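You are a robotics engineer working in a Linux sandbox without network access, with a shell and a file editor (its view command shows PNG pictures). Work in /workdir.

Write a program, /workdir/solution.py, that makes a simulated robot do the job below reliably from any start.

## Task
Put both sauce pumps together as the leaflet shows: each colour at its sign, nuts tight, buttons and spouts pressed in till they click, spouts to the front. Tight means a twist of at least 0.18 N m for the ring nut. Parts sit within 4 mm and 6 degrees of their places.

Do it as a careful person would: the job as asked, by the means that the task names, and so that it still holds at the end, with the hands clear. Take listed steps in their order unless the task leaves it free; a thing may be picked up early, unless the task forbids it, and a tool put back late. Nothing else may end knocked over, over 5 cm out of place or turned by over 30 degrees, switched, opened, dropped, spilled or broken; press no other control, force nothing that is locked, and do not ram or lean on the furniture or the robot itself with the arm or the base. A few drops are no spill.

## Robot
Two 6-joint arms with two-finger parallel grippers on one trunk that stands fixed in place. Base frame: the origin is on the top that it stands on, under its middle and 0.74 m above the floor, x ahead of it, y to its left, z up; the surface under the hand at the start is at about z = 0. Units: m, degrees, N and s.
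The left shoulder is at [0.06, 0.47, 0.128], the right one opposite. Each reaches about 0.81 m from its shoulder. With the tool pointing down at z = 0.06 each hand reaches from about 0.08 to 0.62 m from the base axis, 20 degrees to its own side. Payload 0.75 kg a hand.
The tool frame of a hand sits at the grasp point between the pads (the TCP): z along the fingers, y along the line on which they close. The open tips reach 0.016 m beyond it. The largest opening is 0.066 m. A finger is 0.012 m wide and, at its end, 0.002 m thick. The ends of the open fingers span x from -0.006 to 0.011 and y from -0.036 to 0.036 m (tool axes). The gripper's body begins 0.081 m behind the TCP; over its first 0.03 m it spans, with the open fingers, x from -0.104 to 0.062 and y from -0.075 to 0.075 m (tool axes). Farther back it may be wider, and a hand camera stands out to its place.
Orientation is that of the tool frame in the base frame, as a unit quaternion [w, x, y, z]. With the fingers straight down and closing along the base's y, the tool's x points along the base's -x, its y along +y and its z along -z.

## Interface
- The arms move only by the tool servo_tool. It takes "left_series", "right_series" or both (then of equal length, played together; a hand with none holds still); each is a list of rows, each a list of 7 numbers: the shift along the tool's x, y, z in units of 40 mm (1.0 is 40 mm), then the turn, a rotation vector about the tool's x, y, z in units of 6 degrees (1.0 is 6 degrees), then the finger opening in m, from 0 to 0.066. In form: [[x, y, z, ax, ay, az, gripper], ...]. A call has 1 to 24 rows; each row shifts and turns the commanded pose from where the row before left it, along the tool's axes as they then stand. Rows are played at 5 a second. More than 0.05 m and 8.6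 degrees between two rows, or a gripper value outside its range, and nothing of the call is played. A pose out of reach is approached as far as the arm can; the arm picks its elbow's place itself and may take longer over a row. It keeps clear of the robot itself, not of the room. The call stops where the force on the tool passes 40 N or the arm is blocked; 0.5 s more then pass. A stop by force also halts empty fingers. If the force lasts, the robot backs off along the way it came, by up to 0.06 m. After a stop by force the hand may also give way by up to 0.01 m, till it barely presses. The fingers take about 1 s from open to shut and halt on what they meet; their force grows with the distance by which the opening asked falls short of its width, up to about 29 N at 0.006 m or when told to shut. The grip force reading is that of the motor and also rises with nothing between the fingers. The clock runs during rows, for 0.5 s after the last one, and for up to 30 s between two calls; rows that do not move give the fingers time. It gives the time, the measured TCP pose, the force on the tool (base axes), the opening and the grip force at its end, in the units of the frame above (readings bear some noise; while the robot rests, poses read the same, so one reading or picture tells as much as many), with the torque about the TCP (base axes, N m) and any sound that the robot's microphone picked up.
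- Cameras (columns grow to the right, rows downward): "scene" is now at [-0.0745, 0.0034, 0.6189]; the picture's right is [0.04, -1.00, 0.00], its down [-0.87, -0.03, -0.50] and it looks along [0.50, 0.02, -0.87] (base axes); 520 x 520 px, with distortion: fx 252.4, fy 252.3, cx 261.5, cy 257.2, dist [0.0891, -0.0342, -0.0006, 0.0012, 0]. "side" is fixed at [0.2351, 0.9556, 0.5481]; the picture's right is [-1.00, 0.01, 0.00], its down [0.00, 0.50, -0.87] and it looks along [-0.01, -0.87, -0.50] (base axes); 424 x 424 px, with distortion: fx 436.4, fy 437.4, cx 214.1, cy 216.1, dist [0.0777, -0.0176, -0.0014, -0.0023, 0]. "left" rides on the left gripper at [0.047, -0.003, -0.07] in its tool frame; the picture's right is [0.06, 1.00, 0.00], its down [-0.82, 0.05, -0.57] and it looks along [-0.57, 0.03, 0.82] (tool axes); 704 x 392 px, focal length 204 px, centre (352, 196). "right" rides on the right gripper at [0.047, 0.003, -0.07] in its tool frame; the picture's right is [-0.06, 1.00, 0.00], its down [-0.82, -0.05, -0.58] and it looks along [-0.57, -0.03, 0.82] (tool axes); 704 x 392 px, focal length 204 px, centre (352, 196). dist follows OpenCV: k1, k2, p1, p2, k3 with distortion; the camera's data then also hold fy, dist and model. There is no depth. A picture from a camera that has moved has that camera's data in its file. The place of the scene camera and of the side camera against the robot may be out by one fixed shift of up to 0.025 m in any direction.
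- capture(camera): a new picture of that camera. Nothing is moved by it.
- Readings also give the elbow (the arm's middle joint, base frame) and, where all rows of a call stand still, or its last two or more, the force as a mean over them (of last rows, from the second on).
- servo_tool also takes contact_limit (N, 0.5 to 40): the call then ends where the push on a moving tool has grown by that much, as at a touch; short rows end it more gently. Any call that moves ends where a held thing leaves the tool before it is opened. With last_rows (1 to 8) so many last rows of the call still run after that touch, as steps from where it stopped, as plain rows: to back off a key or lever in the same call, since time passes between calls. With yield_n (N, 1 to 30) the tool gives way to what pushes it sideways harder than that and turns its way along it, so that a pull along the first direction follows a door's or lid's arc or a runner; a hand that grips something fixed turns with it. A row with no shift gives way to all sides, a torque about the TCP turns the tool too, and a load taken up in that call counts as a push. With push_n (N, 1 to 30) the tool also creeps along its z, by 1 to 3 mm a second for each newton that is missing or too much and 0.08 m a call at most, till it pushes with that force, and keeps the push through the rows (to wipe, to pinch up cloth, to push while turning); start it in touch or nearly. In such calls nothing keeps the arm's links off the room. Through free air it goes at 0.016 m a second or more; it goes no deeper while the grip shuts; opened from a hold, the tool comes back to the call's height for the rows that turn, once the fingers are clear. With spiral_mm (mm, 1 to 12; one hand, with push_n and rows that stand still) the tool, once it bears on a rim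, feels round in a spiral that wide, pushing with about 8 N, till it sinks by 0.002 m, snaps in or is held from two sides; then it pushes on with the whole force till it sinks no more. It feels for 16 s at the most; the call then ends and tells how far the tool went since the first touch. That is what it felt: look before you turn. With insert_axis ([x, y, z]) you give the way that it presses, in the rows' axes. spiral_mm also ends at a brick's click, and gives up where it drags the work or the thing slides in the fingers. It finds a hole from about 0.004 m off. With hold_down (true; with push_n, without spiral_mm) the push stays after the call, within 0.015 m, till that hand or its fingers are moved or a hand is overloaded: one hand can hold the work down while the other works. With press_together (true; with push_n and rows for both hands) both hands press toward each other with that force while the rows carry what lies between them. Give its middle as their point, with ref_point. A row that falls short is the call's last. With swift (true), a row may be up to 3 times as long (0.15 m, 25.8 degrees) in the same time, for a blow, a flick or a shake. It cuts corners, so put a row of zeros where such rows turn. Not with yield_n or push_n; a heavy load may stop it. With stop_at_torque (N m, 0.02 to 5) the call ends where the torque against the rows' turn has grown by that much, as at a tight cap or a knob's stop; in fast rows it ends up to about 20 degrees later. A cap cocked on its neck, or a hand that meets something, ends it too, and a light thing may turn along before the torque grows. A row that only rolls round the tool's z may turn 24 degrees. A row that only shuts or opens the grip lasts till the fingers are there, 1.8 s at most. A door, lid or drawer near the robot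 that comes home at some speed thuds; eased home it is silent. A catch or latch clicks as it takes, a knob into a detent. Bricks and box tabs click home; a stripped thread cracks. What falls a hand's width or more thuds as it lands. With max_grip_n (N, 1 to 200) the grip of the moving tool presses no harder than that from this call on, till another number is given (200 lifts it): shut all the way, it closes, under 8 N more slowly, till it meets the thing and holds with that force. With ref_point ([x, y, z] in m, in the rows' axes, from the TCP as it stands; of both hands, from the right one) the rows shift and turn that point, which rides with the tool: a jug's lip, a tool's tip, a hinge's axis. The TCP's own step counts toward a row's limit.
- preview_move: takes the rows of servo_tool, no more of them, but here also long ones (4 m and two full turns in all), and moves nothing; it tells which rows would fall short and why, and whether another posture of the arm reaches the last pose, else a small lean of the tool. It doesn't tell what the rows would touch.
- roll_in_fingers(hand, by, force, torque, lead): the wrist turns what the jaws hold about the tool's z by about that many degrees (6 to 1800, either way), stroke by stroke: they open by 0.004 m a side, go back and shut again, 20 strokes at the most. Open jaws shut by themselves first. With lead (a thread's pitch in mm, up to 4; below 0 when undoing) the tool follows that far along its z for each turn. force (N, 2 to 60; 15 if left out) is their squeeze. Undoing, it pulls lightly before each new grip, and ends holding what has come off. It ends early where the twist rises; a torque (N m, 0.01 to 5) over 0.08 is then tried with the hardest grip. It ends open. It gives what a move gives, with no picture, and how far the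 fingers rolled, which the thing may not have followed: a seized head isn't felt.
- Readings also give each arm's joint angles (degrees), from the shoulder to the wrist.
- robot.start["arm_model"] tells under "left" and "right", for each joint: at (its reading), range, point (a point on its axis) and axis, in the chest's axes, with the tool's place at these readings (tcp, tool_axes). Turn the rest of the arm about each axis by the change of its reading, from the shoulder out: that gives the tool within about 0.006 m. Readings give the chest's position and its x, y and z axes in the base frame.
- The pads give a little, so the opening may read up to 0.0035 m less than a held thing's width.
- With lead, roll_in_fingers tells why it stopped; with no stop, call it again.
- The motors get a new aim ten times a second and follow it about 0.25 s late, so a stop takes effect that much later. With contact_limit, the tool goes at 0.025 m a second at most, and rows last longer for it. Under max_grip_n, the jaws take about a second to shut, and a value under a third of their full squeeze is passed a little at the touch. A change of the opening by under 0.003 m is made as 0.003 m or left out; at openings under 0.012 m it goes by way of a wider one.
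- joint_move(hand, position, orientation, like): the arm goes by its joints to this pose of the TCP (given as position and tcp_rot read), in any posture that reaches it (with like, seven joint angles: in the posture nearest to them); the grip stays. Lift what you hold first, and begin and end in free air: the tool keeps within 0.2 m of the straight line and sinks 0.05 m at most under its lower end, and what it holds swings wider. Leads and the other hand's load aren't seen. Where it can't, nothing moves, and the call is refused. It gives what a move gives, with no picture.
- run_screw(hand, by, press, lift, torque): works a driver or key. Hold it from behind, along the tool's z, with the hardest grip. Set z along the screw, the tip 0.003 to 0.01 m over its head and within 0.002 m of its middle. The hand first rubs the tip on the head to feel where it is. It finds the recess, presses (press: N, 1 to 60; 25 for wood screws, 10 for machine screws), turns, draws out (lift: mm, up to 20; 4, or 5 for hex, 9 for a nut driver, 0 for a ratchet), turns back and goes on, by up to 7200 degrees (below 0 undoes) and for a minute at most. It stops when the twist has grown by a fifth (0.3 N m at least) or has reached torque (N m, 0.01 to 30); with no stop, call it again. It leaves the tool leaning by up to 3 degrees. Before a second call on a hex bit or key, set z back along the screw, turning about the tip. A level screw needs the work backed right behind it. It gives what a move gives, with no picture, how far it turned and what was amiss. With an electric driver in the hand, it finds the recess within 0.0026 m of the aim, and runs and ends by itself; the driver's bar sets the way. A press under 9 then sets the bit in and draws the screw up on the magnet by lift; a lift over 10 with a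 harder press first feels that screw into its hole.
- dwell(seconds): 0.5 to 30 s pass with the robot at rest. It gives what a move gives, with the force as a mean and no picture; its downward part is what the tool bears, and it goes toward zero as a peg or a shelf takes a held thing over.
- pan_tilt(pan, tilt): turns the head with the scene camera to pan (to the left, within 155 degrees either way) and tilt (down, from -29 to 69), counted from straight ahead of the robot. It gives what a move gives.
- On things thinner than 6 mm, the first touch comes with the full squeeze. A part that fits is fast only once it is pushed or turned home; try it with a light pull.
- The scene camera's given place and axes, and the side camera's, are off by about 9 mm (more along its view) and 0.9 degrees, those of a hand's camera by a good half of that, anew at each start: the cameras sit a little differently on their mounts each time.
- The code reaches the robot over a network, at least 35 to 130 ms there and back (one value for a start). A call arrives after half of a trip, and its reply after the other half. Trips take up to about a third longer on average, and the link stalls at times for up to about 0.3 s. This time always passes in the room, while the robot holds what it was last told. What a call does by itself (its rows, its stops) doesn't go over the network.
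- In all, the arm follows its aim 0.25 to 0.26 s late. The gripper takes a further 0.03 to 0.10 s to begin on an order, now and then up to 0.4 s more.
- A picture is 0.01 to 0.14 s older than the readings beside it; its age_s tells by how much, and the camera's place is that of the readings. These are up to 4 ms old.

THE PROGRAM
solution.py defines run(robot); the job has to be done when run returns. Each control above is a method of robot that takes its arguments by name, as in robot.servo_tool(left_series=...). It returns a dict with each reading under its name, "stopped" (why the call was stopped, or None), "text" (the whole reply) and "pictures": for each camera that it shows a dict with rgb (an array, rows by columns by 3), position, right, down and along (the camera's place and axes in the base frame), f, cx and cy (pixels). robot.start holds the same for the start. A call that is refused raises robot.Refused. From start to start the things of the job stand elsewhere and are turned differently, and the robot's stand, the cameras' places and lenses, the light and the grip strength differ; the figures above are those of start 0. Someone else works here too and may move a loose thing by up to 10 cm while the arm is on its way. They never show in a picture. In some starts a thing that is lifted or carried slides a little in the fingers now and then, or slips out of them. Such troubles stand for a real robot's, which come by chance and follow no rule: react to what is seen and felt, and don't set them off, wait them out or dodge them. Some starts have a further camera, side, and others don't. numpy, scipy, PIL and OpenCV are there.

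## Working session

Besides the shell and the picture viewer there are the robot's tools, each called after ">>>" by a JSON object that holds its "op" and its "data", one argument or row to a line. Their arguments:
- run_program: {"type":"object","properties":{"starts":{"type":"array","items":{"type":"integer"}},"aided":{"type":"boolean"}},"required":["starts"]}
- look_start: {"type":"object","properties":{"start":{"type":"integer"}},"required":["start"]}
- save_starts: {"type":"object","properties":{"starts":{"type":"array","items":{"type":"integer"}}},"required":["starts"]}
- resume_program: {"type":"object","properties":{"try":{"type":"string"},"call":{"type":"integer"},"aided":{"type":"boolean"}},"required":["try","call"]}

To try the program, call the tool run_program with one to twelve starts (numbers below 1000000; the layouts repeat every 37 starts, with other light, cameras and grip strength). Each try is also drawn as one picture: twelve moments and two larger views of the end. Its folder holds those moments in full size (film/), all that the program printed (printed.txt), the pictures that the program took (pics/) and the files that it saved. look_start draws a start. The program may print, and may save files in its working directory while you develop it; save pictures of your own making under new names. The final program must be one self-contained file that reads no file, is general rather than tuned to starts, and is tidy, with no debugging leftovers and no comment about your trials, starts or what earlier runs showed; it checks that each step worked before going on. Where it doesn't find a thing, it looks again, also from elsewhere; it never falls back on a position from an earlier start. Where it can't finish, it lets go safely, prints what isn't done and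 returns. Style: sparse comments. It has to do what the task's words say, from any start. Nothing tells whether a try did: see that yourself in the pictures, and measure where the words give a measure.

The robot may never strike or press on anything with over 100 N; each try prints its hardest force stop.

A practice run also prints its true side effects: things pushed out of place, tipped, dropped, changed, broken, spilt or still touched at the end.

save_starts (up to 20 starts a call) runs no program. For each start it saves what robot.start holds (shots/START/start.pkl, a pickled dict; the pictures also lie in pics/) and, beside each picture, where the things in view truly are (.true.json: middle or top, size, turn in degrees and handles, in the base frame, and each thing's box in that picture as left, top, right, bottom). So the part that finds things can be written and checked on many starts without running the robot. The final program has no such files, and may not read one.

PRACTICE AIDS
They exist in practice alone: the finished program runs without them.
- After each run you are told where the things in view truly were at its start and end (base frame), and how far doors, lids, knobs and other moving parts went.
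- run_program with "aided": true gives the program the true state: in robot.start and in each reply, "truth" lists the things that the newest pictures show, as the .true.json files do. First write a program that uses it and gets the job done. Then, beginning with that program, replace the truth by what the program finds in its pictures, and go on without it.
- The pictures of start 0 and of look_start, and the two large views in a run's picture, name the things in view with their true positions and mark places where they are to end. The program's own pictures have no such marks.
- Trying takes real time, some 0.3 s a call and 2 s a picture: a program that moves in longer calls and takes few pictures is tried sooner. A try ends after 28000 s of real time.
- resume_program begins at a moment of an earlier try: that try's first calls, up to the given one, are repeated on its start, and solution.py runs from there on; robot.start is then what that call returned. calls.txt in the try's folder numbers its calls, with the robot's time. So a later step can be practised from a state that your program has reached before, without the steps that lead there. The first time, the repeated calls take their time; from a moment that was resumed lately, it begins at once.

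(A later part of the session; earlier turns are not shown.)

```bash
cd /workdir && cat src/c_calib.py src/f_room.py
```

```text
# ---------------------------------------------------------------- pictures and calibration

CAMERA = np.array([0.047, 0.0, -0.07])
CAMERA_AXES = {1: turn(rad([-28.1, -26.45, 83.65])), -1: turn(rad([-26.9, -28.55, 90.2]))}
# Corners of a finger's two sections: x, distance outward from the pad, z.
FINGER = [np.array([[-2, 0, 16.5], [10, 0, 16.5], [-2, 2, 16.5], [10, 2, 16.5],
                    [-19, 7, -38], [22, 7, -38], [-19, 24, -38], [22, 24, -38]]) / 1000,
          np.array([[-19, 7, -38], [22, 7, -38], [-19, 24, -38], [22, 24, -38], [30, 9, -47], [30, 31, -47],
                    [32, 60, -58], [-25, 60, -58], [-25, 8, -58], [36, 8, -58]]) / 1000]


def packed(image):
    """Fixed-point form of an image, which pick reads back."""
    return np.int16(np.clip(256 * image, -32000, 32000))


def pick(image, uv):
    """The image's values at pixel positions of any shape."""
    flat = uv.reshape(-1, 2).astype(np.float32)
    grid = np.resize(flat, (-(-len(flat) // 512), 512, 2)) if len(flat) else np.zeros((1, 1, 2), np.float32)
    values = cv2.remap(image, grid, None, cv2.INTER_LINEAR).reshape(-1, *image.shape[2:])[:len(flat)]
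    return values.reshape(uv.shape[:-1] + image.shape[2:]) / np.float32(256 if image.dtype == np.int16 else 1)


def blur(image, sigma):
    return cv2.GaussianBlur(image, (0, 0), sigma)


class View:
    """A hand camera's picture with the place from which it was taken."""

    def __init__(self, picture, side, q, opening, errors):
        self.rgb = np.ascontiguousarray(picture['rgb'], np.uint8)
        self.side, self.q, self.opening = side, q, opening
        self.f = float(picture['f'])
        self.centre = np.array([picture['cx'] - 0.5, picture['cy'] - 0.5])
        self.place(errors)

    def placed(self, errors):
        """True camera and tool poses, given the errors of the joints' zeros, the camera's mount and the arm's foot."""
        p, R = forward(self.side, self.q + errors[:6])[:2]
        p, mount = p + errors[12:], CAMERA - [0, 0.003 * self.side, 0] + errors[6:9]
        return p + R @ mount, R @ CAMERA_AXES[self.side] @ turn(errors[9:12]), (p, R)

    def place(self, errors):
        self.C, self.R, self.hand = self.placed(errors)
        self.free = self.free_mask(2)

    def project(self, points):
        P = (points - self.C) @ self.R
        return self.f * P[..., :2] / np.maximum(P[..., 2:], 0.004) + self.centre

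    def shows(self, points, blockers):
        shown = (pick(self.free, self.project(points)) > 0) & ((points - self.C) @ self.R[:, 2] > 0.02)
        for thing in blockers:
            shown[shown] = ~thing.hides(points[shown], self.C)
        return shown

    def free_mask(self, margin):
        """1 where the picture shows the room and not the hand's own fingers."""
        mask = np.ones(self.rgb.shape[:2], np.uint8)
        for sign, corners in itertools.product((-1, 1), FINGER):
            corners = (corners + [0, self.opening / 2, 0]) * [1, sign, 1]
            uv = self.project(self.hand[0] + corners @ self.hand[1].T)
            cv2.fillConvexPoly(mask, cv2.convexHull(np.round(uv).astype(np.int32)), 0)
        mask[[0, -1]] = mask[:, [0, -1]] = 0
        return cv2.erode(mask, np.ones((2 * margin + 1,) * 2, np.uint8))

    def maps(self):
        """Edges (their direction as a doubled angle, their strength against the grain), brightness, texture, ripple,
        and how well each pixel suits each finish, from 0 to 255."""
        tone = blur(np.sqrt(self.rgb.astype(np.float32) + 4), 0.6)
        gx, gy = (cv2.Scharr(tone, -1, *d, scale=1 / 32) for d in ((1, 0), (0, 1)))
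        xx, yy, xy = (gx * gx).sum(2), (gy * gy).sum(2), (gx * gy).sum(2)
        grain = np.float32(0.015 + 4 * np.median(xx + yy))
        edges, power = np.dstack([xx - yy, 2 * xy]) / grain, (xx + yy)[..., None] / grain
        white, texture = blur(tone.min(2), 0.6), np.log1p(blur(power, 0.8))
        rgb = blur(self.rgb.astype(np.float32), 0.8) + 4
        fingers = rgb[self.free == 0][::7]
        r, g, b = np.moveaxis(rgb / np.median(fingers / fingers[:, 1:2], 0).astype(np.float32), 2, 0)
        light, chrome = (r + g + b) / 3, ramp(blur(texture, 1.2), 0.5, 2.4)
        glint = cv2.dilate(white, np.ones((3, 3))) - cv2.medianBlur(np.uint8(15 * white), 21) / np.float32(15)
        finishes = {'red': ramp(r / np.maximum(g, b), 1.45, 1.9),
                    'yellow': ramp(g / b, 1.6, 2.0) * ramp(g / r, 0.55, 0.68),
                    'wood': ramp(r / b, 1.12, 1.25) * ramp(b / g, 0.5, 0.6) * ramp(g / b, 1.0, 1.08),
                    'black': ramp(cv2.medianBlur(np.uint8(np.minimum(light, 255)), 25) / light, 1.3, 2.5),
                    'chrome': chrome, 'shine': chrome * ramp(blur(glint, 1.2), 0.5, 3)}
        ripple = white - blur(white, 2.5)
        return {'edges': packed(edges / np.sqrt(power + 1e-6)), 'lines': packed(blur(edges / (power + 1), 0.8)),
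                'white': packed(white), 'texture': packed(texture), 'ripple': packed(ripple / np.sqrt(blur(ripple ** 2, 3) + 0.1)),
                **{finish: np.uint8(255 * share) for finish, share in finishes.items()}}

    def read(self, name, points):
        return pick(self.maps[name], self.project(points))


def ramp(x, low, high):
    return np.clip((x - low) / (high - low), 0, 1)


def match_features(views):
    """Pixel pairs that show the same spot: view numbers a, b and the pixels in each."""
    sift = cv2.SIFT_create(1500, contrastThreshold=0.012)
    found = []
    for v in views:
        keys, d = sift.detectAndCompute(cv2.cvtColor(v.rgb, cv2.COLOR_RGB2GRAY), v.free_mask(14))
        d = np.zeros((0, 128), np.float32) if d is None else d
        found.append((np.array([k.pt for k in keys]).reshape(-1, 2) - 0.25,
                      np.sqrt(d / (d.sum(1, keepdims=True) + 1e-6))))
    pairs = []
    for a, b in itertools.combinations(range(len(views)), 2):
        (ua, da), (ub, db) = found[a], found[b]
        if min(len(ua), len(ub)) < 10:
            continue
        alike = da @ db.T
        own, best = np.arange(len(ua)), alike.argmax(1)
        first, mutual = alike[own, best], alike.argmax(0)[best] == own
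        alike[own, best] = 0
        keep = mutual & (1 - first < 0.75 ** 2 * (1 - alike.max(1)))
        if keep.sum() >= 6:
            pairs.append(np.c_[np.tile([a, b], (keep.sum(), 1)), ua[keep], ub[best[keep]]])
    if not pairs:
        raise Trouble('the pictures have nothing in common')
    pairs = np.vstack(pairs)
    return pairs[:, 0].astype(int), pairs[:, 1].astype(int), pairs[:, 2:4], pairs[:, 4:]


ERROR_SPREAD = np.r_[rad([1, 0.6, 0.6, 3, 3, 3]), 0.006, 0.003, 0.007, rad([0.4] * 3), 0.003, 0.003, 0.002]
READING_NOISE = np.r_[[0.0002] * 3, rad([0.035] * 3)]


def calibrate(views, pairs):
    """Fits both arms' errors so that the rays of matched pixels meet.

    Places the views and returns the errors by side and the points that were seen."""
    ia, ib, ua, ub = pairs
    n, m, f = len(views), len(ERROR_SPREAD), views[0].f
    la, lb = (unit(np.c_[(u - views[0].centre) / f, np.ones(len(u))]) for u in (ua, ub))
    errors, noise = np.zeros((2, m)), np.zeros((n, 6))
    prior = 1 / np.r_[np.tile(ERROR_SPREAD, 2), np.tile(READING_NOISE, n)] ** 2
    columns = np.c_[ia[:, None] * 6 + np.arange(6), ib[:, None] * 6 + np.arange(6)]
    crowd = np.bincount(ia * n + ib)[ia * n + ib]
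    chain = np.c_[np.zeros((6 * n, 2 * m)), np.eye(6 * n)]
    for rounds, scale in enumerate(np.r_[np.geomspace(25, 0.6, 16), [0.5] * 8]):
        for i, v in enumerate(views):
            k = int(v.side < 0)
            C, R, _ = v.placed(errors[k])
            for j in range(m if rounds % 6 == 0 else 0):
                C1, R1, _ = v.placed(errors[k] + 1e-5 * np.eye(m)[j])
                chain[6 * i:6 * i + 6, m * k + j] = np.r_[C1 - C, turn_of(R1 @ R.T)] / 1e-5
            v.C, v.R = C + noise[i, :3], turn(noise[i, 3:]) @ R
        Cs, Rs = np.array([v.C for v in views]), np.array([v.R for v in views])
        a, b = np.einsum('nij,nj->ni', Rs[ia], la), np.einsum('nij,nj->ni', Rs[ib], lb)
        t, ab = Cs[ib] - Cs[ia], np.cross(a, b)
        bt, ta = np.cross(b, t), np.cross(t, a)
        spread = np.sqrt(dot(bt, bt) * la[:, 2] ** 2 + dot(ta, ta) * lb[:, 2] ** 2) / f + 1e-9
        miss, sine2 = dot(t, ab) / spread, dot(ab, ab) + 1e-9
        far_a, far_b = -dot(bt, ab) / sine2, dot(ta, ab) / sine2
        valid = (far_a > 0.06) & (far_b > 0.06) & (norm(t, axis=1) > 0.03)
        weight = valid / (1 + (miss / scale) ** 2) ** 2 / scale ** 2 / (1 + crowd / 100)
        by_t = ab - t * (dot(t, ab) / np.maximum(dot(t, t), 1e-9))[:, None]
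        J = np.c_[-by_t, np.cross(a, bt), by_t, np.cross(b, ta)] / spread[:, None]
        J = sparse.csr_matrix((J.ravel(), columns.ravel(), np.arange(len(J) + 1) * 12), (len(J), 6 * n))
        H = chain.T @ (J.T @ sparse.diags(weight) @ J).toarray() @ chain + np.diag(prior)
        x = np.r_[errors.ravel(), noise.ravel()]
        x = x - np.linalg.solve(H, chain.T @ (J.T @ (weight * miss)) + prior * x)
        errors, noise = x[:2 * m].reshape(2, m), x[2 * m:].reshape(n, 6)
    for v in views:
        v.place(errors[int(v.side < 0)])
    good = valid & (np.abs(miss) < 0.7) & (sine2 > 0.03)
    points = (Cs[ia] + a * far_a[:, None] + Cs[ib] + b * far_b[:, None])[good] / 2
    return {1: errors[0], -1: errors[1]}, points


# ---------------------------------------------------------------- the room

TABLE = (0.02, 0.62, -0.68, 0.68)
WANTED = {'red button': 1, 'yellow button': 1, 'red plunger': 1, 'yellow plunger': 1, 'nut': 2, 'barrel': 2,
          'spout': 2, 'spring': 2, 'ball': 2}
SURE = {'red button': 0.48, 'yellow button': 0.48, 'spout': 0.36, 'spring': 0.22, 'ball': 0.5}


def upright(thing):
    return thing.R[2, 2] > 0.9


def sure(thing):
    return thing.score > SURE.get(thing.kind.name, 0.31)


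def find_trays(views, blockers, floor):
    points = grid(np.arange(0.05, 0.6, 0.004), np.arange(-0.66, 0.66, 0.004), [floor + 0.008])[:, :, 0]
    wood, count = finish_map(views, 'wood', points, blockers)
    bare = np.where(count > 0, 0.5 - wood, 0)
    cells, matches = np.moveaxis(np.mgrid[-46:47, -46:47], 0, -1) * 0.004, []
    yaws = rad(np.arange(-45, 45, 3))
    for yaw in yaws:
        out = np.abs(cells @ rz(yaw)[:2, :2]).max(-1) - Tray.HALF
        inner, outer = (out < 0) & (out > -0.02), (out > 0) & (out < 0.02)
        matches.append(cv2.filter2D(bare, -1, inner / inner.sum() - outer / outer.sum(), borderType=cv2.BORDER_CONSTANT))
    matches, trays = np.array(matches), []
    for _ in range(2):
        k, i, j = np.unravel_index(matches.argmax(), matches.shape)
        if matches[k, i, j] > 0.25:
            trays.append(Thing(Tray(), [*points[i, j, :2], floor], rz(yaws[k])))
            fit(trays[-1], views, blockers, [0.004, 0.004, 1e-4, 1e-3, 1e-3, 0.03])
        matches[:, norm(points - points[i, j], axis=2) < 0.24] = 0
    return trays


def find_walls(views, blockers, floor):
    """The table stands in a corner: its far edge and its right edge are at the walls."""
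    walls = []
    for axis, sign, ways, across in ((0, 1, np.arange(0.56, 0.9, 0.004), np.arange(-0.5, -0.2, 0.01)),
                                     (1, -1, np.arange(0.52, 0.9, 0.004), np.arange(0.22, 0.58, 0.01))):
        points = np.moveaxis(grid(*[sign * ways, across][::1 - 2 * axis], [floor])[:, :, 0], axis, 0)
        wood = np.percentile(finish_map(views, 'wood', points, blockers)[0], 75, axis=1) > 0.3
        edge = ways[np.argmin(np.r_[wood[:-1], False])]
        walls.append(Block(np.eye(3)[axis] * sign * (edge + 2), [2, 2, 2]))
    return walls + [Block(walls[0].middle + [-0.09, 0, 2.22], [2, 2, 2])]


def find_leaflet(points):
    """The leaflet is the leaning plane that holds most of the points that were seen."""
    points, tip, best = points[(points[:, 2] > 0.02) & (points[:, 2] < 0.27) & (points[:, 0] > 0.33)], rad(30), []
    for yaw in rad(np.arange(-50, 50, 0.5)):
        R = rz(yaw) @ ry(tip)
        depth = points @ R[:, 0]
        counts, bins = np.histogram(depth, np.arange(0, 0.7, 0.003))
        best.append((counts.max(), bins[counts.argmax()] + 0.0015, yaw))
    count, depth, yaw = max(best)
    if count < 40:
        return []
    R = rz(yaw) @ ry(tip)
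    across = np.sort((points @ R[:, 1])[np.abs(points @ R[:, 0] - depth) < 0.003])
    low, high = max(np.split(across, np.flatnonzero(np.diff(across) > 0.045) + 1), key=len)[[1, -2]]
    foot = depth * np.tan(tip)
    return [Block(R @ [depth + 0.1, (low + high) / 2, foot + 0.11], [0.1, (high - low) / 2 + 0.03, 0.22], R)]


def find_cloth(views, blockers, floor):
    levels = floor + np.arange(0.015, 0.14, 0.02)
    points = grid(np.arange(0.3, 0.64, 0.008), np.arange(-0.5, 0.3, 0.008), levels)
    solid = finish_map(views, 'yellow', points, blockers)[0] > 0.55
    heap = ndimage.binary_opening(ndimage.binary_closing(solid[..., 0], iterations=2), iterations=3)
    top = ndimage.maximum_filter((solid * levels).max(2), 3) + 0.015
    inner = ndimage.binary_erosion(heap)[::3, ::3]
    return [post(x, y, 0.018, z) for (x, y, _), z in zip(points[::3, ::3, 0][inner], top[::3, ::3][inner])]


class Room:
    """What is known of the things on the table."""

    def __init__(self, views, points):
        self.stand = find_stand(views)
        self.surveyed_stand, self.floor = self.stand.copy(), self.stand.p[2] - Stand.HEIGHT
        self.walls = find_walls(views, [self.stand], self.floor)
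        self.fixed = [Block([0, 0, self.floor - 1.002], [2, 2, 1]), *self.walls, *find_leaflet(points), *find_cloth(views, [self.stand], self.floor),
                      post(0, 0, 0.06, 0.04), post(-0.02, 0, 0.045, 0.7),
                      *(post(*shoulder(side)[:2], *size) for side in (1, -1) for size in ((0.115, 0.04), (0.075, 0.16)))]
        self.trays, self.loose, self.fitted, self.holders, self.vacant = [], [], [], [], []

    def find_parts(self, views):
        """Finds the trays and the loose parts anew. Returns doubtful places by kind."""
        self.trays = find_trays(views, [self.stand], self.floor)
        self.loose = [thing for thing in self.loose if thing.p[2] > self.stand.p[2] - 0.02]
        return {name: self.look_for(KINDS[name], views, TABLE) for name in WANTED}

    def move_stand(self, new):
        """What sits in the stand goes along with it."""
        for thing in self.fitted + [t for t in self.loose if t.p[2] > self.stand.p[2] - 0.02]:
            moved = thing.seen_from(self.stand.p, self.stand.R).carried_to(new.p, new.R)
            thing.p, thing.R = moved.p, moved.R
        self.stand.p, self.stand.R = new.p, new.R

    def find_stand_again(self, views):
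        guesses = [self.surveyed_stand.copy()]
        with contextlib.suppress(Trouble):
            guesses.append(find_stand(views))
        for guess in guesses:
            blockers = [t.seen_from(self.stand.p, self.stand.R).carried_to(guess.p, guess.R) for t in self.fitted]
            near = watching(views, guess.p + 0.02 * UP, [])
            fit(guess, near, blockers, [0.003, 0.003, 0.001, 1e-5, 1e-5, 0.02])
            guess.score = edge_score(guess, near, blockers)[0]
        self.surveyed_stand = max(guesses, key=lambda guess: guess.score)
        self.move_stand(self.surveyed_stand)

    def blocks(self, without=None):
        things = [self.stand, *self.trays, *self.loose, *self.fitted]
        return self.fixed + self.holders + [b for t in things if t is not without for b in t.blocks]

    def blockers(self, without=None, solid=('barrel', 'nut')):
        return [self.stand] + [t for t in self.loose + self.fitted if t is not without and t.kind.name in solid]

    def floor_at(self, points):
        """The height of the table, a tray or the stand's plate under these points."""
        levels = [(tray, Tray.FLOOR) for tray in self.trays] + [(self.stand, Stand.HEIGHT)]
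        return self.floor + np.max([height * (np.abs((points - t.p) @ t.R)[..., :2] < t.shape.HALF).all(-1) for t, height in levels], 0)

    def missing(self, kind):
        return WANTED[kind.name] - sum(t.kind is kind for t in self.loose + self.fitted)

    def look_for(self, kind, views, area):
        """Adds the parts of this kind that are missing and show within area (x from, to, y from, to). Returns doubtful places."""
        ground = grid(np.arange(*area[:2], 0.004), np.arange(*area[2:], 0.004), [0.0])[:, :, 0]
        ground[..., 2], doubts = self.floor_at(ground), []
        for lying, tries in ((False, 6), (True, 8), (False, 30)):
            if self.missing(kind) > 0 and (kind.may_lie or not lying):
                taken = self.fixed + [b for t in [self.stand] + self.loose + self.fitted for b in t.blocks]
                taken += [] if kind.name == 'spout' else self.holders
                taken += [post(*p[:2], 0.008, 0.2) for name, p in self.vacant if name == kind.name]
                for thing in search(kind, views, self.blockers(), taken, ground, lying, tries):
                    if gap(thing.at(kind.marrow), [b for t in self.loose for b in t.blocks]).min() > 0.002:
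                        (self.loose if sure(thing) and self.missing(kind) > 0 else doubts).append(thing)
        if kind.name == 'spout':
            self.holders += [post(*t.p[:2], 0.012, self.floor + 0.03) for t in self.loose if t.kind is kind and upright(t)]
        places = [thing.at(kind.core) for thing in sorted(doubts, key=lambda thing: -thing.score)]
        return [place for k, place in enumerate(places) if all(norm(place - other) > 0.04 for other in places[:k])]
```

```bash
cd /workdir && cat src/e_parts.py
```

```text
# ---------------------------------------------------------------- shapes (given in mm)

def circle(n):
    a = (np.arange(n) + 0.5) * 2 * np.pi / n
    return np.c_[np.cos(a), np.sin(a), 0 * a]


def spaced(a, b, step):
    n = max(int(norm(np.subtract(b, a)) / step), 1)
    return a + np.subtract(b, a) * (np.arange(n)[:, None] + 0.5) / n


class Block:
    """A box or a cylinder that the arms keep clear of."""

    def __init__(self, middle, half, R=np.eye(3)):
        self.middle, self.half, self.R = np.array(middle, float), np.array(half, float), R

    def distance(self, points):
        d = np.abs((points - self.middle) @ self.R)
        if len(self.half) == 2:
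            d = np.stack([np.hypot(d[..., 0], d[..., 1]), d[..., 2]], -1)
        d = d - self.half
        return norm(np.maximum(d, 0), axis=-1) + np.minimum(d.max(-1), 0)


def post(x, y, radius, top, bottom=0.0):
    return Block([x, y, (top + bottom) / 2], [radius, (top - bottom) / 2])


class Solid:
    """A body of revolution; its profile runs from the bottom's middle outward, up, and into the bore."""
    round = True

    def __init__(self, profile):
        self.r, self.z = np.array(profile, float).T / 1000
        self.normals = unit(np.c_[np.diff(self.z), -np.diff(self.r)])
        self.radius, self.bottom, self.height = self.r.max(), self.z.min(), self.z.max()
        self.outside = slice(0, self.z.argmax() + 1)
        corners = np.c_[self.r, self.z][self.outside]
        rings = np.vstack([corners, *(spaced(a, b, 0.012) for a, b in zip(corners, corners[1:]) if b[1] - a[1] > 0.02)])
        self.cloud = np.vstack([circle(12) * r + z * UP for r, z in rings if r])
        self.blocks = [post(0, 0, self.r[k:k + 2].max(), self.z[k + 1], self.z[k])
                       for k in range(self.outside.stop - 1) if self.z[k + 1] > self.z[k]]

    def hides(self, points, eye):
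        r, z = self.r[self.outside] - 0.0004, self.z[self.outside]
        ray = eye - points
        t = (z - points[:, 2:]) / (ray[:, 2:] + 1e-12)
        through = norm(points[:, None, :2] + t[..., None] * ray[:, None, :2], axis=2) < r
        nearest = points + ray * np.clip(-dot(points[:, :2], ray[:, :2]) / (dot(ray[:, :2], ray[:, :2]) + 1e-12), 0, 1)[:, None]
        girth = np.minimum(*(np.interp(nearest[:, 2] + margin, z, r, 0, 0) for margin in (-0.0003, 0.0003)))
        hidden = (through & (t > 0.001) & (t < 1)).any(1) | (norm(nearest[:, :2], axis=1) < girth)
        at_mouth = np.maximum(norm(points[:, :2], axis=1), norm(points[:, :2] + t[:, -1:] * ray[:, :2], axis=1))
        return hidden & (at_mouth >= self.r[-1])

    def edges(self, eye):
        """Points and directions of the creases and outlines that show from eye."""
        found, far, bearing = [], norm(eye[:2]), np.arctan2(eye[1], eye[0])
        for k in range(1, len(self.r) - 1):
            r, z, (a, b) = self.r[k], self.z[k], self.normals[k - 1:k + 1]
            out = circle(int(8 + r * 1300))
            facing = np.c_[out @ eye - r, np.full(len(out), eye[2] - z)] @ np.c_[a, b] > 0
            out = out[facing.any(1) if a[0] * b[1] > a[1] * b[0] else facing.all(1)]
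            found.append((out * r + z * UP, np.cross(UP, out), k < self.outside.stop))
            if k + 1 < self.outside.stop and b[0] > 0.5 and self.z[k + 1] - z > 0.003:
                cos = (r - b[1] * (eye[2] - z) / b[0]) / (far + 1e-9)
                for angle in bearing + np.array([-1, 1]) * np.arccos(cos) if abs(cos) < 1 else ():
                    out = np.array([np.cos(angle), np.sin(angle), 0])
                    ends = out * r + z * UP, out * self.r[k + 1] + self.z[k + 1] * UP
                    line = spaced(*ends, 0.003)
                    found.append((line, 0 * line + unit(ends[1] - ends[0]), True))
        points, along = (np.vstack([f[i] for f in found]) for i in (0, 1))
        shown = ~(np.concatenate([np.full(len(f[0]), f[2]) for f in found]) & self.hides(points, eye))
        return points[shown], along[shown]


class Spout:
    """A bent tube on a collar, with its origin at the end of the plug below the collar and its mouth toward +x."""
    round, radius, bottom = False, 0.005, 0.0
    LINE = np.array([(u, 0, z) for u, z in [(0, 24), (0, 50), (4, 60), (13, 67), (58, 68), (68, 62), (75, 43)]]) / 1000
    COLLAR = Solid([(0, 13.5), (9, 13.5), (9, 23.6), (0, 23.6)])

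    def __init__(self):
        pieces = list(zip(self.LINE, self.LINE[1:]))
        self.spine = np.vstack([spaced(a, b, 0.003) for a, b in pieces])
        self.along = unit(ndimage.gaussian_filter1d(np.gradient(self.spine, axis=0), 0.8, 0, mode='nearest'))
        self.cloud = np.vstack([np.zeros(3), self.COLLAR.cloud, *(self.spine[::2] + d * self.radius for d in (*circle(4), UP, -UP))])
        self.blocks = [Block((a + b) / 2, [self.radius, norm(b - a) / 2 + 0.002], swing(UP, unit(b - a))) for a, b in pieces]
        self.blocks.append(post(0, 0, 0.009, 0.024))

    def hides(self, points, eye):
        ray, to = unit(eye - points)[:, None], self.spine - points[:, None]
        by_tube = ((norm(np.cross(to, ray), axis=2) < 0.85 * self.radius) & (dot(to, ray) > self.radius)).any(1)
        return by_tube | self.COLLAR.hides(points, eye) & (points[:, 2] < 0.023)

    def edges(self, eye):
        aside = np.cross(self.along, unit(eye - self.spine))
        keep, ring = norm(aside, axis=1) > 0.3, circle(36)
        points = np.vstack([(self.spine + sign * self.radius * unit(aside))[keep] for sign in (-1, 1)] + [ring * 0.009 + 0.0236 * UP])
        shown = ~self.hides(points, eye)
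        return points[shown], np.vstack([self.along[keep], self.along[keep], np.cross(UP, ring)])[shown]


class Stand:
    """Origin on the top plate's middle; x runs from the red sign to the yellow one, the front is at -y."""
    round = False
    HALF, HEIGHT = np.array([0.127, 0.072]), 0.1257
    NECKS = {'red': np.array([-0.06, 0.015, 0]), 'yellow': np.array([0.06, 0.015, 0])}
    TO_SOCKET = np.array([0, -0.057, 0])
    NECK = Solid([(0, 0), (20.5, 0), (20.5, 15.3), (18, 15.3), (16.2, 13.3), (16.2, 0)])
    SOCKET = Solid([(0, 0), (11, 0), (11, 13.3), (7.5, 13.3), (5.5, 11.3), (5.5, 0)])
    blocks = [Block([0, 0, -HEIGHT / 2], [*HALF, HEIGHT / 2]), *(post(x, 0.015, 0.0215, 0.0153) for x in (-0.06, 0.06)),
              *(post(x, -0.042, 0.011, 0.0133) for x in (-0.06, 0.06))]

    def hides(self, points, eye):
        low, high = np.r_[-self.HALF, -self.HEIGHT], np.r_[self.HALF, -0.001]
        a, b = ((corner - points) / (eye - points + 1e-12) for corner in (low, high))
        return np.maximum(np.minimum(a, b).max(1), 0) < np.minimum(np.maximum(a, b).min(1), 1)

    def edges(self, eye):
        found = []
        for neck in self.NECKS.values():
            out = circle(60)
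            out = out[~self.NECK.hides(out * 0.04, eye - neck)]
            found.append((neck + out * 0.04, np.cross(UP, out)))
            for solid, at in ((self.NECK, neck), (self.SOCKET, neck + self.TO_SOCKET)):
                points, along = solid.edges(eye - at)
                found.append((at + points[points[:, 2] > 0.011], along[points[:, 2] > 0.011]))
        return tuple(np.vstack([f[i] for f in found]) for i in (0, 1))


class Tray:
    HALF, FLOOR, RIM = 0.12, 0.008, 0.013
    blocks = [Block(rz(a) @ [0.1175, 0, 0.0065], [0.0025, 0.12, 0.0065], rz(a)) for a in rad([0, 90, 180, 270])]
    blocks.append(Block([0, 0, 0], [HALF, HALF, FLOOR - 0.002]))

    def edges(self, eye):
        side = spaced([self.HALF, -self.HALF, 0], [self.HALF, self.HALF, 0], 0.008)
        sides = [rz(a) for a in rad([0, 90, 180, 270])]
        return (np.vstack([side @ R.T + UP * (0.003 if eye @ R[:, 0] > self.HALF else self.RIM) for R in sides]),
                np.vstack([0 * side + R[:, 1] for R in sides]))


class Kind:
    """A sort of part: its shape, its finish, points inside it that show the finish, and whether it may lie."""

    def __init__(self, name, shape, finish, marrow, may_lie=False):
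        self.name, self.shape, self.finish, self.may_lie = name, shape, finish, may_lie
        self.marrow = np.array(marrow, float) / 1000
        self.core, self.sort = self.marrow[0], name.split()[-1]

    def stances(self, lying):
        """Ways to rest: the part's axes, and the height of its core over the floor."""
        if not lying:
            return [(rz(a), self.core[2] - self.shape.bottom) for a in rad([0] if self.shape.round else np.arange(0, 360, 8))]
        tip = np.pi / 2 + (rad(8.8) if 'plunger' in self.name else 0)
        lift = -((self.shape.cloud - self.core) @ ry(tip).T)[:, 2].min()
        return [(rz(a) @ ry(tip), lift) for a in rad(np.arange(0, 360, 12))]


def axial(*heights):
    return [(0, 0, z) for z in heights]


PLUNGER = Solid([(0, 0), (13, 0), (13, 12), (5, 12), (5, 64), (0, 64)])
BUTTON = Solid([(0, 0), (12, 0), (12, 12), (19, 12), (19, 24), (15, 28), (0, 28)])
KINDS = {kind.name: kind for kind in [
    Kind('barrel', Solid([(0, 0), (14, 0), (16, 2), (16, 80), (19, 80), (19, 92), (13.8, 92), (13.4, 80)]),
         'chrome', [(0, 0, 91), *(circle(6) * 16 + 91 * UP)], True),
    Kind('ball', Solid([(0, -8), (4, -7), (7, -4), (8, 0), (7, 4), (4, 7), (0, 8)]), 'shine', axial(0)),
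    Kind('spring', Solid([(0, 0), (13, 0), (13, 50), (10.6, 50), (10.6, 0)]), 'chrome', axial(25, 10, 40), True),
    Kind('nut', Solid([(0, 0), (26, 0), (26, 28), (5.8, 28), (5.8, 26)]), 'black', axial(27)),
    Kind('spout', Spout(), 'chrome', [(35, 0, 67.5), (0, 0, 45), (13, 0, 67), (58, 0, 68), (72, 0, 52)]),
    *(Kind(f'{colour} plunger', PLUNGER, colour, axial(6, 25, 40, 55), True) for colour in Stand.NECKS),
    *(Kind(f'{colour} button', BUTTON, colour, [(0, 0, 20), (11, 0, 20), (-11, 0, 20), (0, 11, 20), (0, -11, 20)])
      for colour in Stand.NECKS)]}


class Thing:
    """A shape at a place."""

    def __init__(self, shape, p, R, kind=None):
        self.shape, self.p, self.R, self.kind = shape, np.array(p, float), R, kind
        self.score, self.pattern = 0.0, None

    def at(self, local):
        return self.p + np.asarray(local) @ self.R.T

    def put(self, p, R):
        other = copy.copy(self)
        other.p, other.R = p, R
        return other

    def copy(self, shift=0.0):
        return self.put(self.p + shift, self.R)

    def seen_from(self, p, R):
        return self.put((self.p - p) @ R, R.T @ self.R)

    def carried_to(self, p, R):
        return self.put(p + R @ self.p, R @ self.R)

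    def turned(self, D, pivot):
        return self.put(pivot + D @ (self.p - pivot), D @ self.R)

    @property
    def middle(self):
        return self.at((self.shape.cloud.min(0) + self.shape.cloud.max(0)) / 2)

    @property
    def blocks(self):
        return [Block(self.at(b.middle), b.half, self.R @ b.R) for b in self.shape.blocks]

    def hides(self, points, eye):
        return self.shape.hides((points - self.p) @ self.R, (eye - self.p) @ self.R)

    def edges(self, view, blockers):
        """Edge points in the room, and their directions in the picture."""
        points, along = self.shape.edges((view.C - self.p) @ self.R)
        points = self.at(points)
        shown = view.shows(points, blockers)
        points, along = points[shown], along[shown] @ self.R.T
        return points, unit(view.project(points + 1e-4 * along) - view.project(points))


# ---------------------------------------------------------------- finding things

UNMOVED = np.zeros((1, 3))
STAND_IN_SIGHT = 0.22
SUNK = ('ball', 'spring')
# How far a fit may shift and turn a part: on the table, seen from afar and from close by; in the fingers.
LOOSE = np.r_[0.004, 0.004, 0.003, rad([1.5, 1.5, 8])]
STANDING = np.r_[0.002, 0.002, 0.0004, rad([0.5, 0.5, 3])]
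HELD = np.r_[0.0005, 0.0007, 0.0007, rad([0.5, 1, 1.5])]


def doubled(direction):
    """The doubled angle of the normal to an edge that runs this way."""
    x, y = direction[..., 0], direction[..., 1]
    return np.stack([y * y - x * x, -2 * x * y], -1)


def watching(views, point, blockers, most=9):
    views = [v for v in views if norm(v.C - point) < 0.6 and v.shows(point[None], blockers)[0]]
    return sorted(views, key=lambda v: norm(v.C - point))[:most]


def edge_score(thing, views, blockers, shifts=UNMOVED):
    """How well the thing's edges match the pictures at each of these shifts, from 0 to 1."""
    total, count = np.zeros(len(shifts)), 40
    for v in views:
        points, along = thing.edges(v, blockers)
        total += dot(v.read('lines', points + shifts[:, None]), doubled(along)).sum(1)
        count += len(points)
    return total / count


def ranked(values, first, last):
    return np.sort(values.reshape(len(values), -1), 1)[:, first:last].mean(1)


def ball_score(middles, views):
    """How much a ball at each of these places would stand out by its gleam and its reflections."""
    total = 0
    for v in views:
        rings = np.array([1.5, 3, 4.5, 6, 8, 10, 13])[:, None, None] / 1000 * circle(12) @ swing(UP, unit(middles[0] - v.C)).T
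        white, texture = (v.read(name, middles[:, None, None] + rings) for name in ('white', 'texture'))
        gleam = white[:, :3].mean((1, 2)) - ranked(white[:, 4], 3, 12)
        glint = ranked(white[:, :4], -6, None) - ranked(white[:, 5:], -6, -3)
        busy = ranked(texture[:, 1:4], 0, 27) - ranked(texture[:, 6], 4, 11)
        total += np.clip(np.c_[gleam / 4, glint / 4, busy / 2.5], -1, 1) @ [0.4, 0.35, 0.25]
    return total / (len(views) + 1)


def coil_score(spring, view, shifts):
    """How well the spring's outline parts a busy patch of the picture from calm surroundings, at each shift."""
    points = spring.at(np.vstack([circle(36) * 0.0125 + z * UP for z in (0.0007, 0.0493)]))
    corners = points[cv2.convexHull(np.float32(view.project(points)), returnPoints=False)[:, 0]]
    outline = np.vstack([spaced(a, b, 0.002) for a, b in zip(corners, np.roll(corners, 1, 0))])
    uv = view.project(outline)
    out = unit(np.roll(uv, 1, 0) - np.roll(uv, -1, 0))[:, ::-1] * [-1, 1]
    out *= np.sign(dot(out, uv - uv.mean(0)))[:, None]
    uv = view.project(outline + shifts[:, None])
    busy = [np.minimum(pick(view.maps['texture'], uv + k * out) / 3.5, 1) for k in (-5, -1, 4, 7)]
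    return (np.minimum(*busy[:2]) - np.mean(busy[2:], 0)).mean(1)


def coil_pattern(spring, view, shifts):
    """The light and dark of the spring's upper coils, at each shift."""
    points = np.vstack([circle(48) * 0.0118 + z * UP for z in np.arange(0.025, 0.053, 0.0007)])
    return unit(view.read('ripple', spring.at(points) + shifts[:, None]))


def close_score(thing, view, blockers, shifts=UNMOVED):
    """How well a part suits a close picture at each of these shifts."""
    if thing.kind.name == 'ball':
        return ball_score(thing.p + shifts, [view])
    if thing.kind.name != 'spring':
        return edge_score(thing, [view], blockers, shifts)
    outline = coil_score(thing, view, shifts)
    return outline if thing.pattern is None else outline / 2 + coil_pattern(thing, view, shifts) @ thing.pattern


def seated_score(thing, view, blockers):
    """Over 1 where the picture shows a part in its seat. Balls and springs are seen from right above, down in the barrel."""
    if thing.kind.name not in SUNK:
        return edge_score(thing, [view], blockers, np.arange(-2, 3)[:, None] * UP / 1000).max() / 0.22
    height = 0.0 if thing.kind.name == 'ball' else 0.048
    rings = view.read('white', thing.p + height * UP + circle(24) * np.arange(0.0055, 0.0151, 0.0005)[:, None, None])
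    if thing.kind.name == 'ball':
        return np.median(rings[0]) / np.median(rings[10]) / 1.5
    glints = (np.maximum.accumulate(rings[8:]) - rings[8:]).max(0)
    return np.median(np.abs(np.diff(rings[10:15:2], 2))) / 0.72 + glints.mean() / 0.34


def finish_score(thing, views, blockers):
    points = thing.at(thing.kind.marrow)
    values = np.concatenate([v.read(thing.kind.finish, points)[v.shows(points, blockers)] for v in views])
    return values.sum() / 255 / (len(values) + 1)


def fit(thing, views, blockers, spread, capture=(0.002, 0.001, 0.0005, 0.0005), frame=np.eye(3), pivot=None):
    """Moves the thing onto the edges in the pictures. spread: how far it may shift and turn about the frame's axes."""
    p0, R0, x = thing.p, thing.R, np.zeros(6)
    pivot = thing.at(thing.kind.core if thing.kind else np.zeros(3)) if pivot is None else pivot
    for reach in capture:
        J, miss, weight = [np.zeros((0, 6))], [[]], [[]]
        for v in views:
            points, along = thing.edges(v, blockers)
            if len(points) < 4:
                continue
            normal = along[:, ::-1] * [-1, 1]
            sigma = max(reach * v.f / norm(pivot - v.C), 0.8)
            steps = np.arange(-np.ceil(2.5 * sigma), np.ceil(2.5 * sigma) + 0.1, 0.5)
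            uv = v.project(points)[:, None] + steps[:, None] * normal[:, None]
            edges = pick(v.maps['edges'], uv)
            strength = np.sqrt(np.maximum(dot(edges, doubled(along)[:, None]), 0) * norm(edges, axis=2))
            left, middle, right = strength[:, :-2], strength[:, 1:-1], strength[:, 2:]
            appeal = (middle > left) * (middle >= right) * pick(v.free, uv[:, 1:-1]) * middle / (middle + 3)
            appeal = appeal * np.exp(-0.5 * (steps[1:-1] / sigma) ** 2)
            best = np.arange(len(points)), appeal.argmax(1)
            a, b, c = left[best], middle[best], right[best]
            offset = steps[1:-1][best[1]] + 0.25 * (c - a) / np.maximum(2 * b - a - c, 1e-6)
            P = (points - v.C) @ v.R
            by_point = v.f / P[:, 2:] * np.c_[normal, -dot(normal, P[:, :2]) / P[:, 2]] @ v.R.T
            J.append(np.c_[by_point @ frame, np.cross(points - pivot - frame @ x[:3], by_point) @ frame] / sigma)
            miss.append(np.clip(offset, -9 * sigma, 9 * sigma) / sigma)
            weight.append((appeal[best] > 0) * (b / (b + 1.5)) ** 2)
        J, miss, weight, step = np.vstack(J), np.concatenate(miss), np.concatenate(weight), np.zeros(6)
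        prior = 1 / np.asarray(spread) ** 2
        for scale in (1.5, 1.0, 0.6, 0.6):
            w = weight / (1 + ((miss - J @ step) / scale) ** 2) ** 2
            step = np.linalg.solve(J.T @ (w[:, None] * J) + np.diag(prior), J.T @ (w * miss) - prior * x)
        x = x + step
        D = turn(frame @ x[3:])
        thing.p, thing.R = pivot + frame @ x[:3] + D @ (p0 - pivot), D @ R0


def polished(thing, view, blockers, spread, frame=np.eye(3), pivot=None):
    """The thing fitted to a close picture, with its score."""
    thing = thing.copy()
    if thing.kind.name in SUNK:
        shifts = grid(*np.linspace(-1, 1, 7) * np.minimum(spread[:3, None], 0.0015)).reshape(-1, 3) @ frame.T
        scores = close_score(thing, view, blockers, shifts)
        thing.p += shifts[scores > scores.max() - 0.03].mean(0)
    else:
        fit(thing, [view], blockers, spread, (0.0015, 0.001, 0.0005, 0.0003), frame, pivot)
    thing.score = close_score(thing, view, blockers)[0]
    return thing


def displaced(a, b):
    return norm(a.at(a.kind.core) - b.at(b.kind.core)) > 0.0045 or between(a.R[:, 2], b.R[:, 2]) > 4.5


def in_fingers(sat, view, pad, across, rise=0.001):
    """Where a held part is now that sat in the fingers in these ways: it may have slid down or swung about the pads."""
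    down = unit(across * across[2] - UP)
    frame = np.c_[np.cross(across, down), across, down]
    shifts = grid([-0.001, 0, 0.001], [0], np.arange(-rise, 0.024, 0.001)).reshape(-1, 3)
    guesses, per_metre, per_degree = [], *{'spring': (3, 0.012), 'spout': (8, 0.008)}.get(sat[0].kind.name, (2, 0.004))
    for angle in np.arange(-36, 37, 3):
        swung = sat[0].turned(turn(across * rad(angle)), pad)
        doubt = np.abs(shifts) @ [15, 0, per_metre] + per_degree * abs(angle)
        scores = close_score(swung, view, [], shifts @ frame.T) - doubt
        guesses.append((scores.max(), doubt[scores.argmax()], swung.copy(frame @ shifts[scores.argmax()])))
    stays = [polished(thing, view, [], HELD * [1, 1, 0.1, 1, 1, 1], frame, pad) for thing in sat]
    best = max(stays, key=lambda stay: stay.score)
    bar = best.score + 0.03
    for _, doubt, guess in sorted(guesses, key=lambda guess: -guess[0])[:3]:
        guess = polished(guess, view, [], HELD, frame, pad)
        if guess.score - doubt > bar and all(displaced(guess, stay) for stay in stays):
            best, bar = guess, guess.score - doubt
    return best


def grid(xs, ys, zs):
    return np.stack(np.meshgrid(xs, ys, zs, indexing='ij'), -1)


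def flat_shifts(reach):
    return grid(*[np.arange(-reach, reach + 1e-4, 0.0015)] * 2, [0]).reshape(-1, 3)


def finish_map(views, finish, points, blockers):
    """How much of a finish the pictures agree on at these points, and how many of them show each point."""
    flat = points.reshape(-1, 3)
    total, count = np.zeros((2, len(flat)))
    for v in views:
        near = np.flatnonzero(norm(flat - v.C, axis=1) < 0.55)
        near = near[v.shows(flat[near], blockers)]
        total[near] += v.read(finish, flat[near]) / 255
        count[near] += 1
    return (total / (count + 0.7)).reshape(points.shape[:-1]), count.reshape(points.shape[:-1])


def find_stand(views):
    points = grid(np.arange(0.03, 0.55, 0.004), np.arange(-0.4, 0.4, 0.004), [Stand.HEIGHT])[:, :, 0]
    radius = np.hypot(*np.mgrid[-13:14, -13:14]) * 0.004
    ring, beyond = (radius > 0.026) & (radius < 0.038), (radius > 0.043) & (radius < 0.052) | (radius < 0.014)
    best = {}
    for colour in Stand.NECKS:
        match = cv2.filter2D(finish_map(views, colour, points, [])[0], -1, ring / ring.sum() - beyond / beyond.sum())
        peaks = match == ndimage.maximum_filter(match, 9)
        best[colour] = sorted(zip(match[peaks], map(tuple, points[peaks])), reverse=True)[:5]
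    pairs = [(min(a, b), np.array(red), np.array(yellow)) for a, red in best['red'] for b, yellow in best['yellow']
             if abs(norm(np.subtract(red, yellow)) - 0.12) < 0.012]
    score, red, yellow = max(pairs, key=lambda pair: pair[0], default=(0, 0, 0))
    if score < STAND_IN_SIGHT:
        raise Trouble('the stand is not in sight')
    R = rz(np.arctan2(*(yellow - red)[1::-1]))
    stand = Thing(Stand(), red - R @ Stand.NECKS['red'], R)
    fit(stand, [v for v in views if v.C[2] > 0.2], [], [0.005] * 3 + [0.005, 0.005, 0.05], (0.003, 0.002, 0.001, 0.0005, 0.0005))
    stand.score = score
    return stand


def settle(kind, seed, views, blockers, floor, lying):
    """The best way for a part to rest with its core near the seed."""
    span = np.arange(-0.009, 0.01, 0.002 if kind.name == 'ball' else 0.003)
    lengthwise = np.arange(-0.024, 0.025, 0.003) if lying or not kind.shape.round else span
    tried = []
    for R, height in kind.stances(lying):
        heading = R[:, 2 if lying else 0]
        shifts = grid(lengthwise, span, [0]).reshape(-1, 3) @ rz(np.arctan2(heading[1], heading[0])).T
        thing = Thing(kind.shape, np.r_[seed[:2], floor + height] - R @ kind.core, R, kind)
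        tried.append(shifted(thing, views if kind.name == 'ball' else views[:5], blockers, shifts))
    return max(tried, key=lambda thing: thing.score * (0.1 + finish_score(thing, views, blockers)))


def refine(thing, views, blockers):
    kind = thing.kind
    if kind.name == 'ball':
        shifts = grid(*[np.arange(-0.002, 0.0021, 0.0005)] * 2, [-0.001, 0, 0.001]).reshape(-1, 3)
        scores = ball_score(thing.at(kind.core) + shifts, views)
        thing.p, thing.score = thing.p + shifts[scores > scores.max() - 0.03].mean(0), scores.max()
    else:
        fit(thing, views, blockers, LOOSE)
        thing.score = edge_score(thing, views, blockers)[0]
        thing.score *= np.sqrt(finish_score(thing, views, blockers))


def shifted(thing, views, blockers, shifts):
    """The thing at that one of the shifts where it suits the pictures best."""
    scores = ball_score(thing.p + shifts, views) if thing.kind is KINDS['ball'] else edge_score(thing, views, blockers, shifts)
    best = thing.copy(shifts[scores.argmax()])
    best.score = scores.max()
    return best


def reconsidered(thing, views, blockers):
    """The best of a long part's places, as it may have been fitted end for end, or somewhat along itself."""
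    heading = thing.R[:, 2 if thing.shape.round else 0]
    shifts = grid(np.arange(-0.012, 0.0121, 0.0015), *[[-0.0015, 0, 0.0015]] * 2).reshape(-1, 3) @ rz(np.arctan2(heading[1], heading[0])).T
    guesses = [shifted(thing.turned(rz(angle), thing.middle), views, blockers, shifts) for angle in rad([-3, 3, 177, 183])]
    for guess in guesses:
        refine(guess, views, blockers)
    return max([thing] + guesses, key=lambda guess: guess.score)


def search(kind, views, blockers, taken, ground, lying, tries):
    """Likely places of a part on a grid of ground points and outside the taken blocks, the best first."""
    height = kind.stances(lying)[0][1]
    points = ground + height * UP
    share = finish_map(views, kind.finish, points, blockers)[0]
    size = {'ball': 0.8, 'nut': 0.5, 'barrel': 3.5}.get(kind.name, 1.5)
    share = blur(share, size) - 0.8 * blur(share, 1.5 * size + 2)
    peaks = (share == ndimage.maximum_filter(share, 5)) & (share > 0.02)
    seeds = points[peaks][np.argsort(-share[peaks])]
    found = []
    for seed in seeds[gap(seeds, taken) > 0.002][:tries]:
        near = watching(views, seed, blockers)
        if near:
            found.append(settle(kind, seed, near, blockers, seed[2] - height, lying))
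            refine(found[-1], near, blockers)
            if found[-1].score > 0.15 and (lying or not kind.shape.round):
                found[-1] = reconsidered(found[-1], near, blockers)
    found = [thing for thing in found if gap(thing.at(kind.marrow), taken).min() > 0.002]
    return sorted(found, key=lambda thing: -thing.score)


def gap(points, blocks):
    return np.min([b.distance(points) for b in blocks] + [np.ones(points.shape[:-1])], 0)
```

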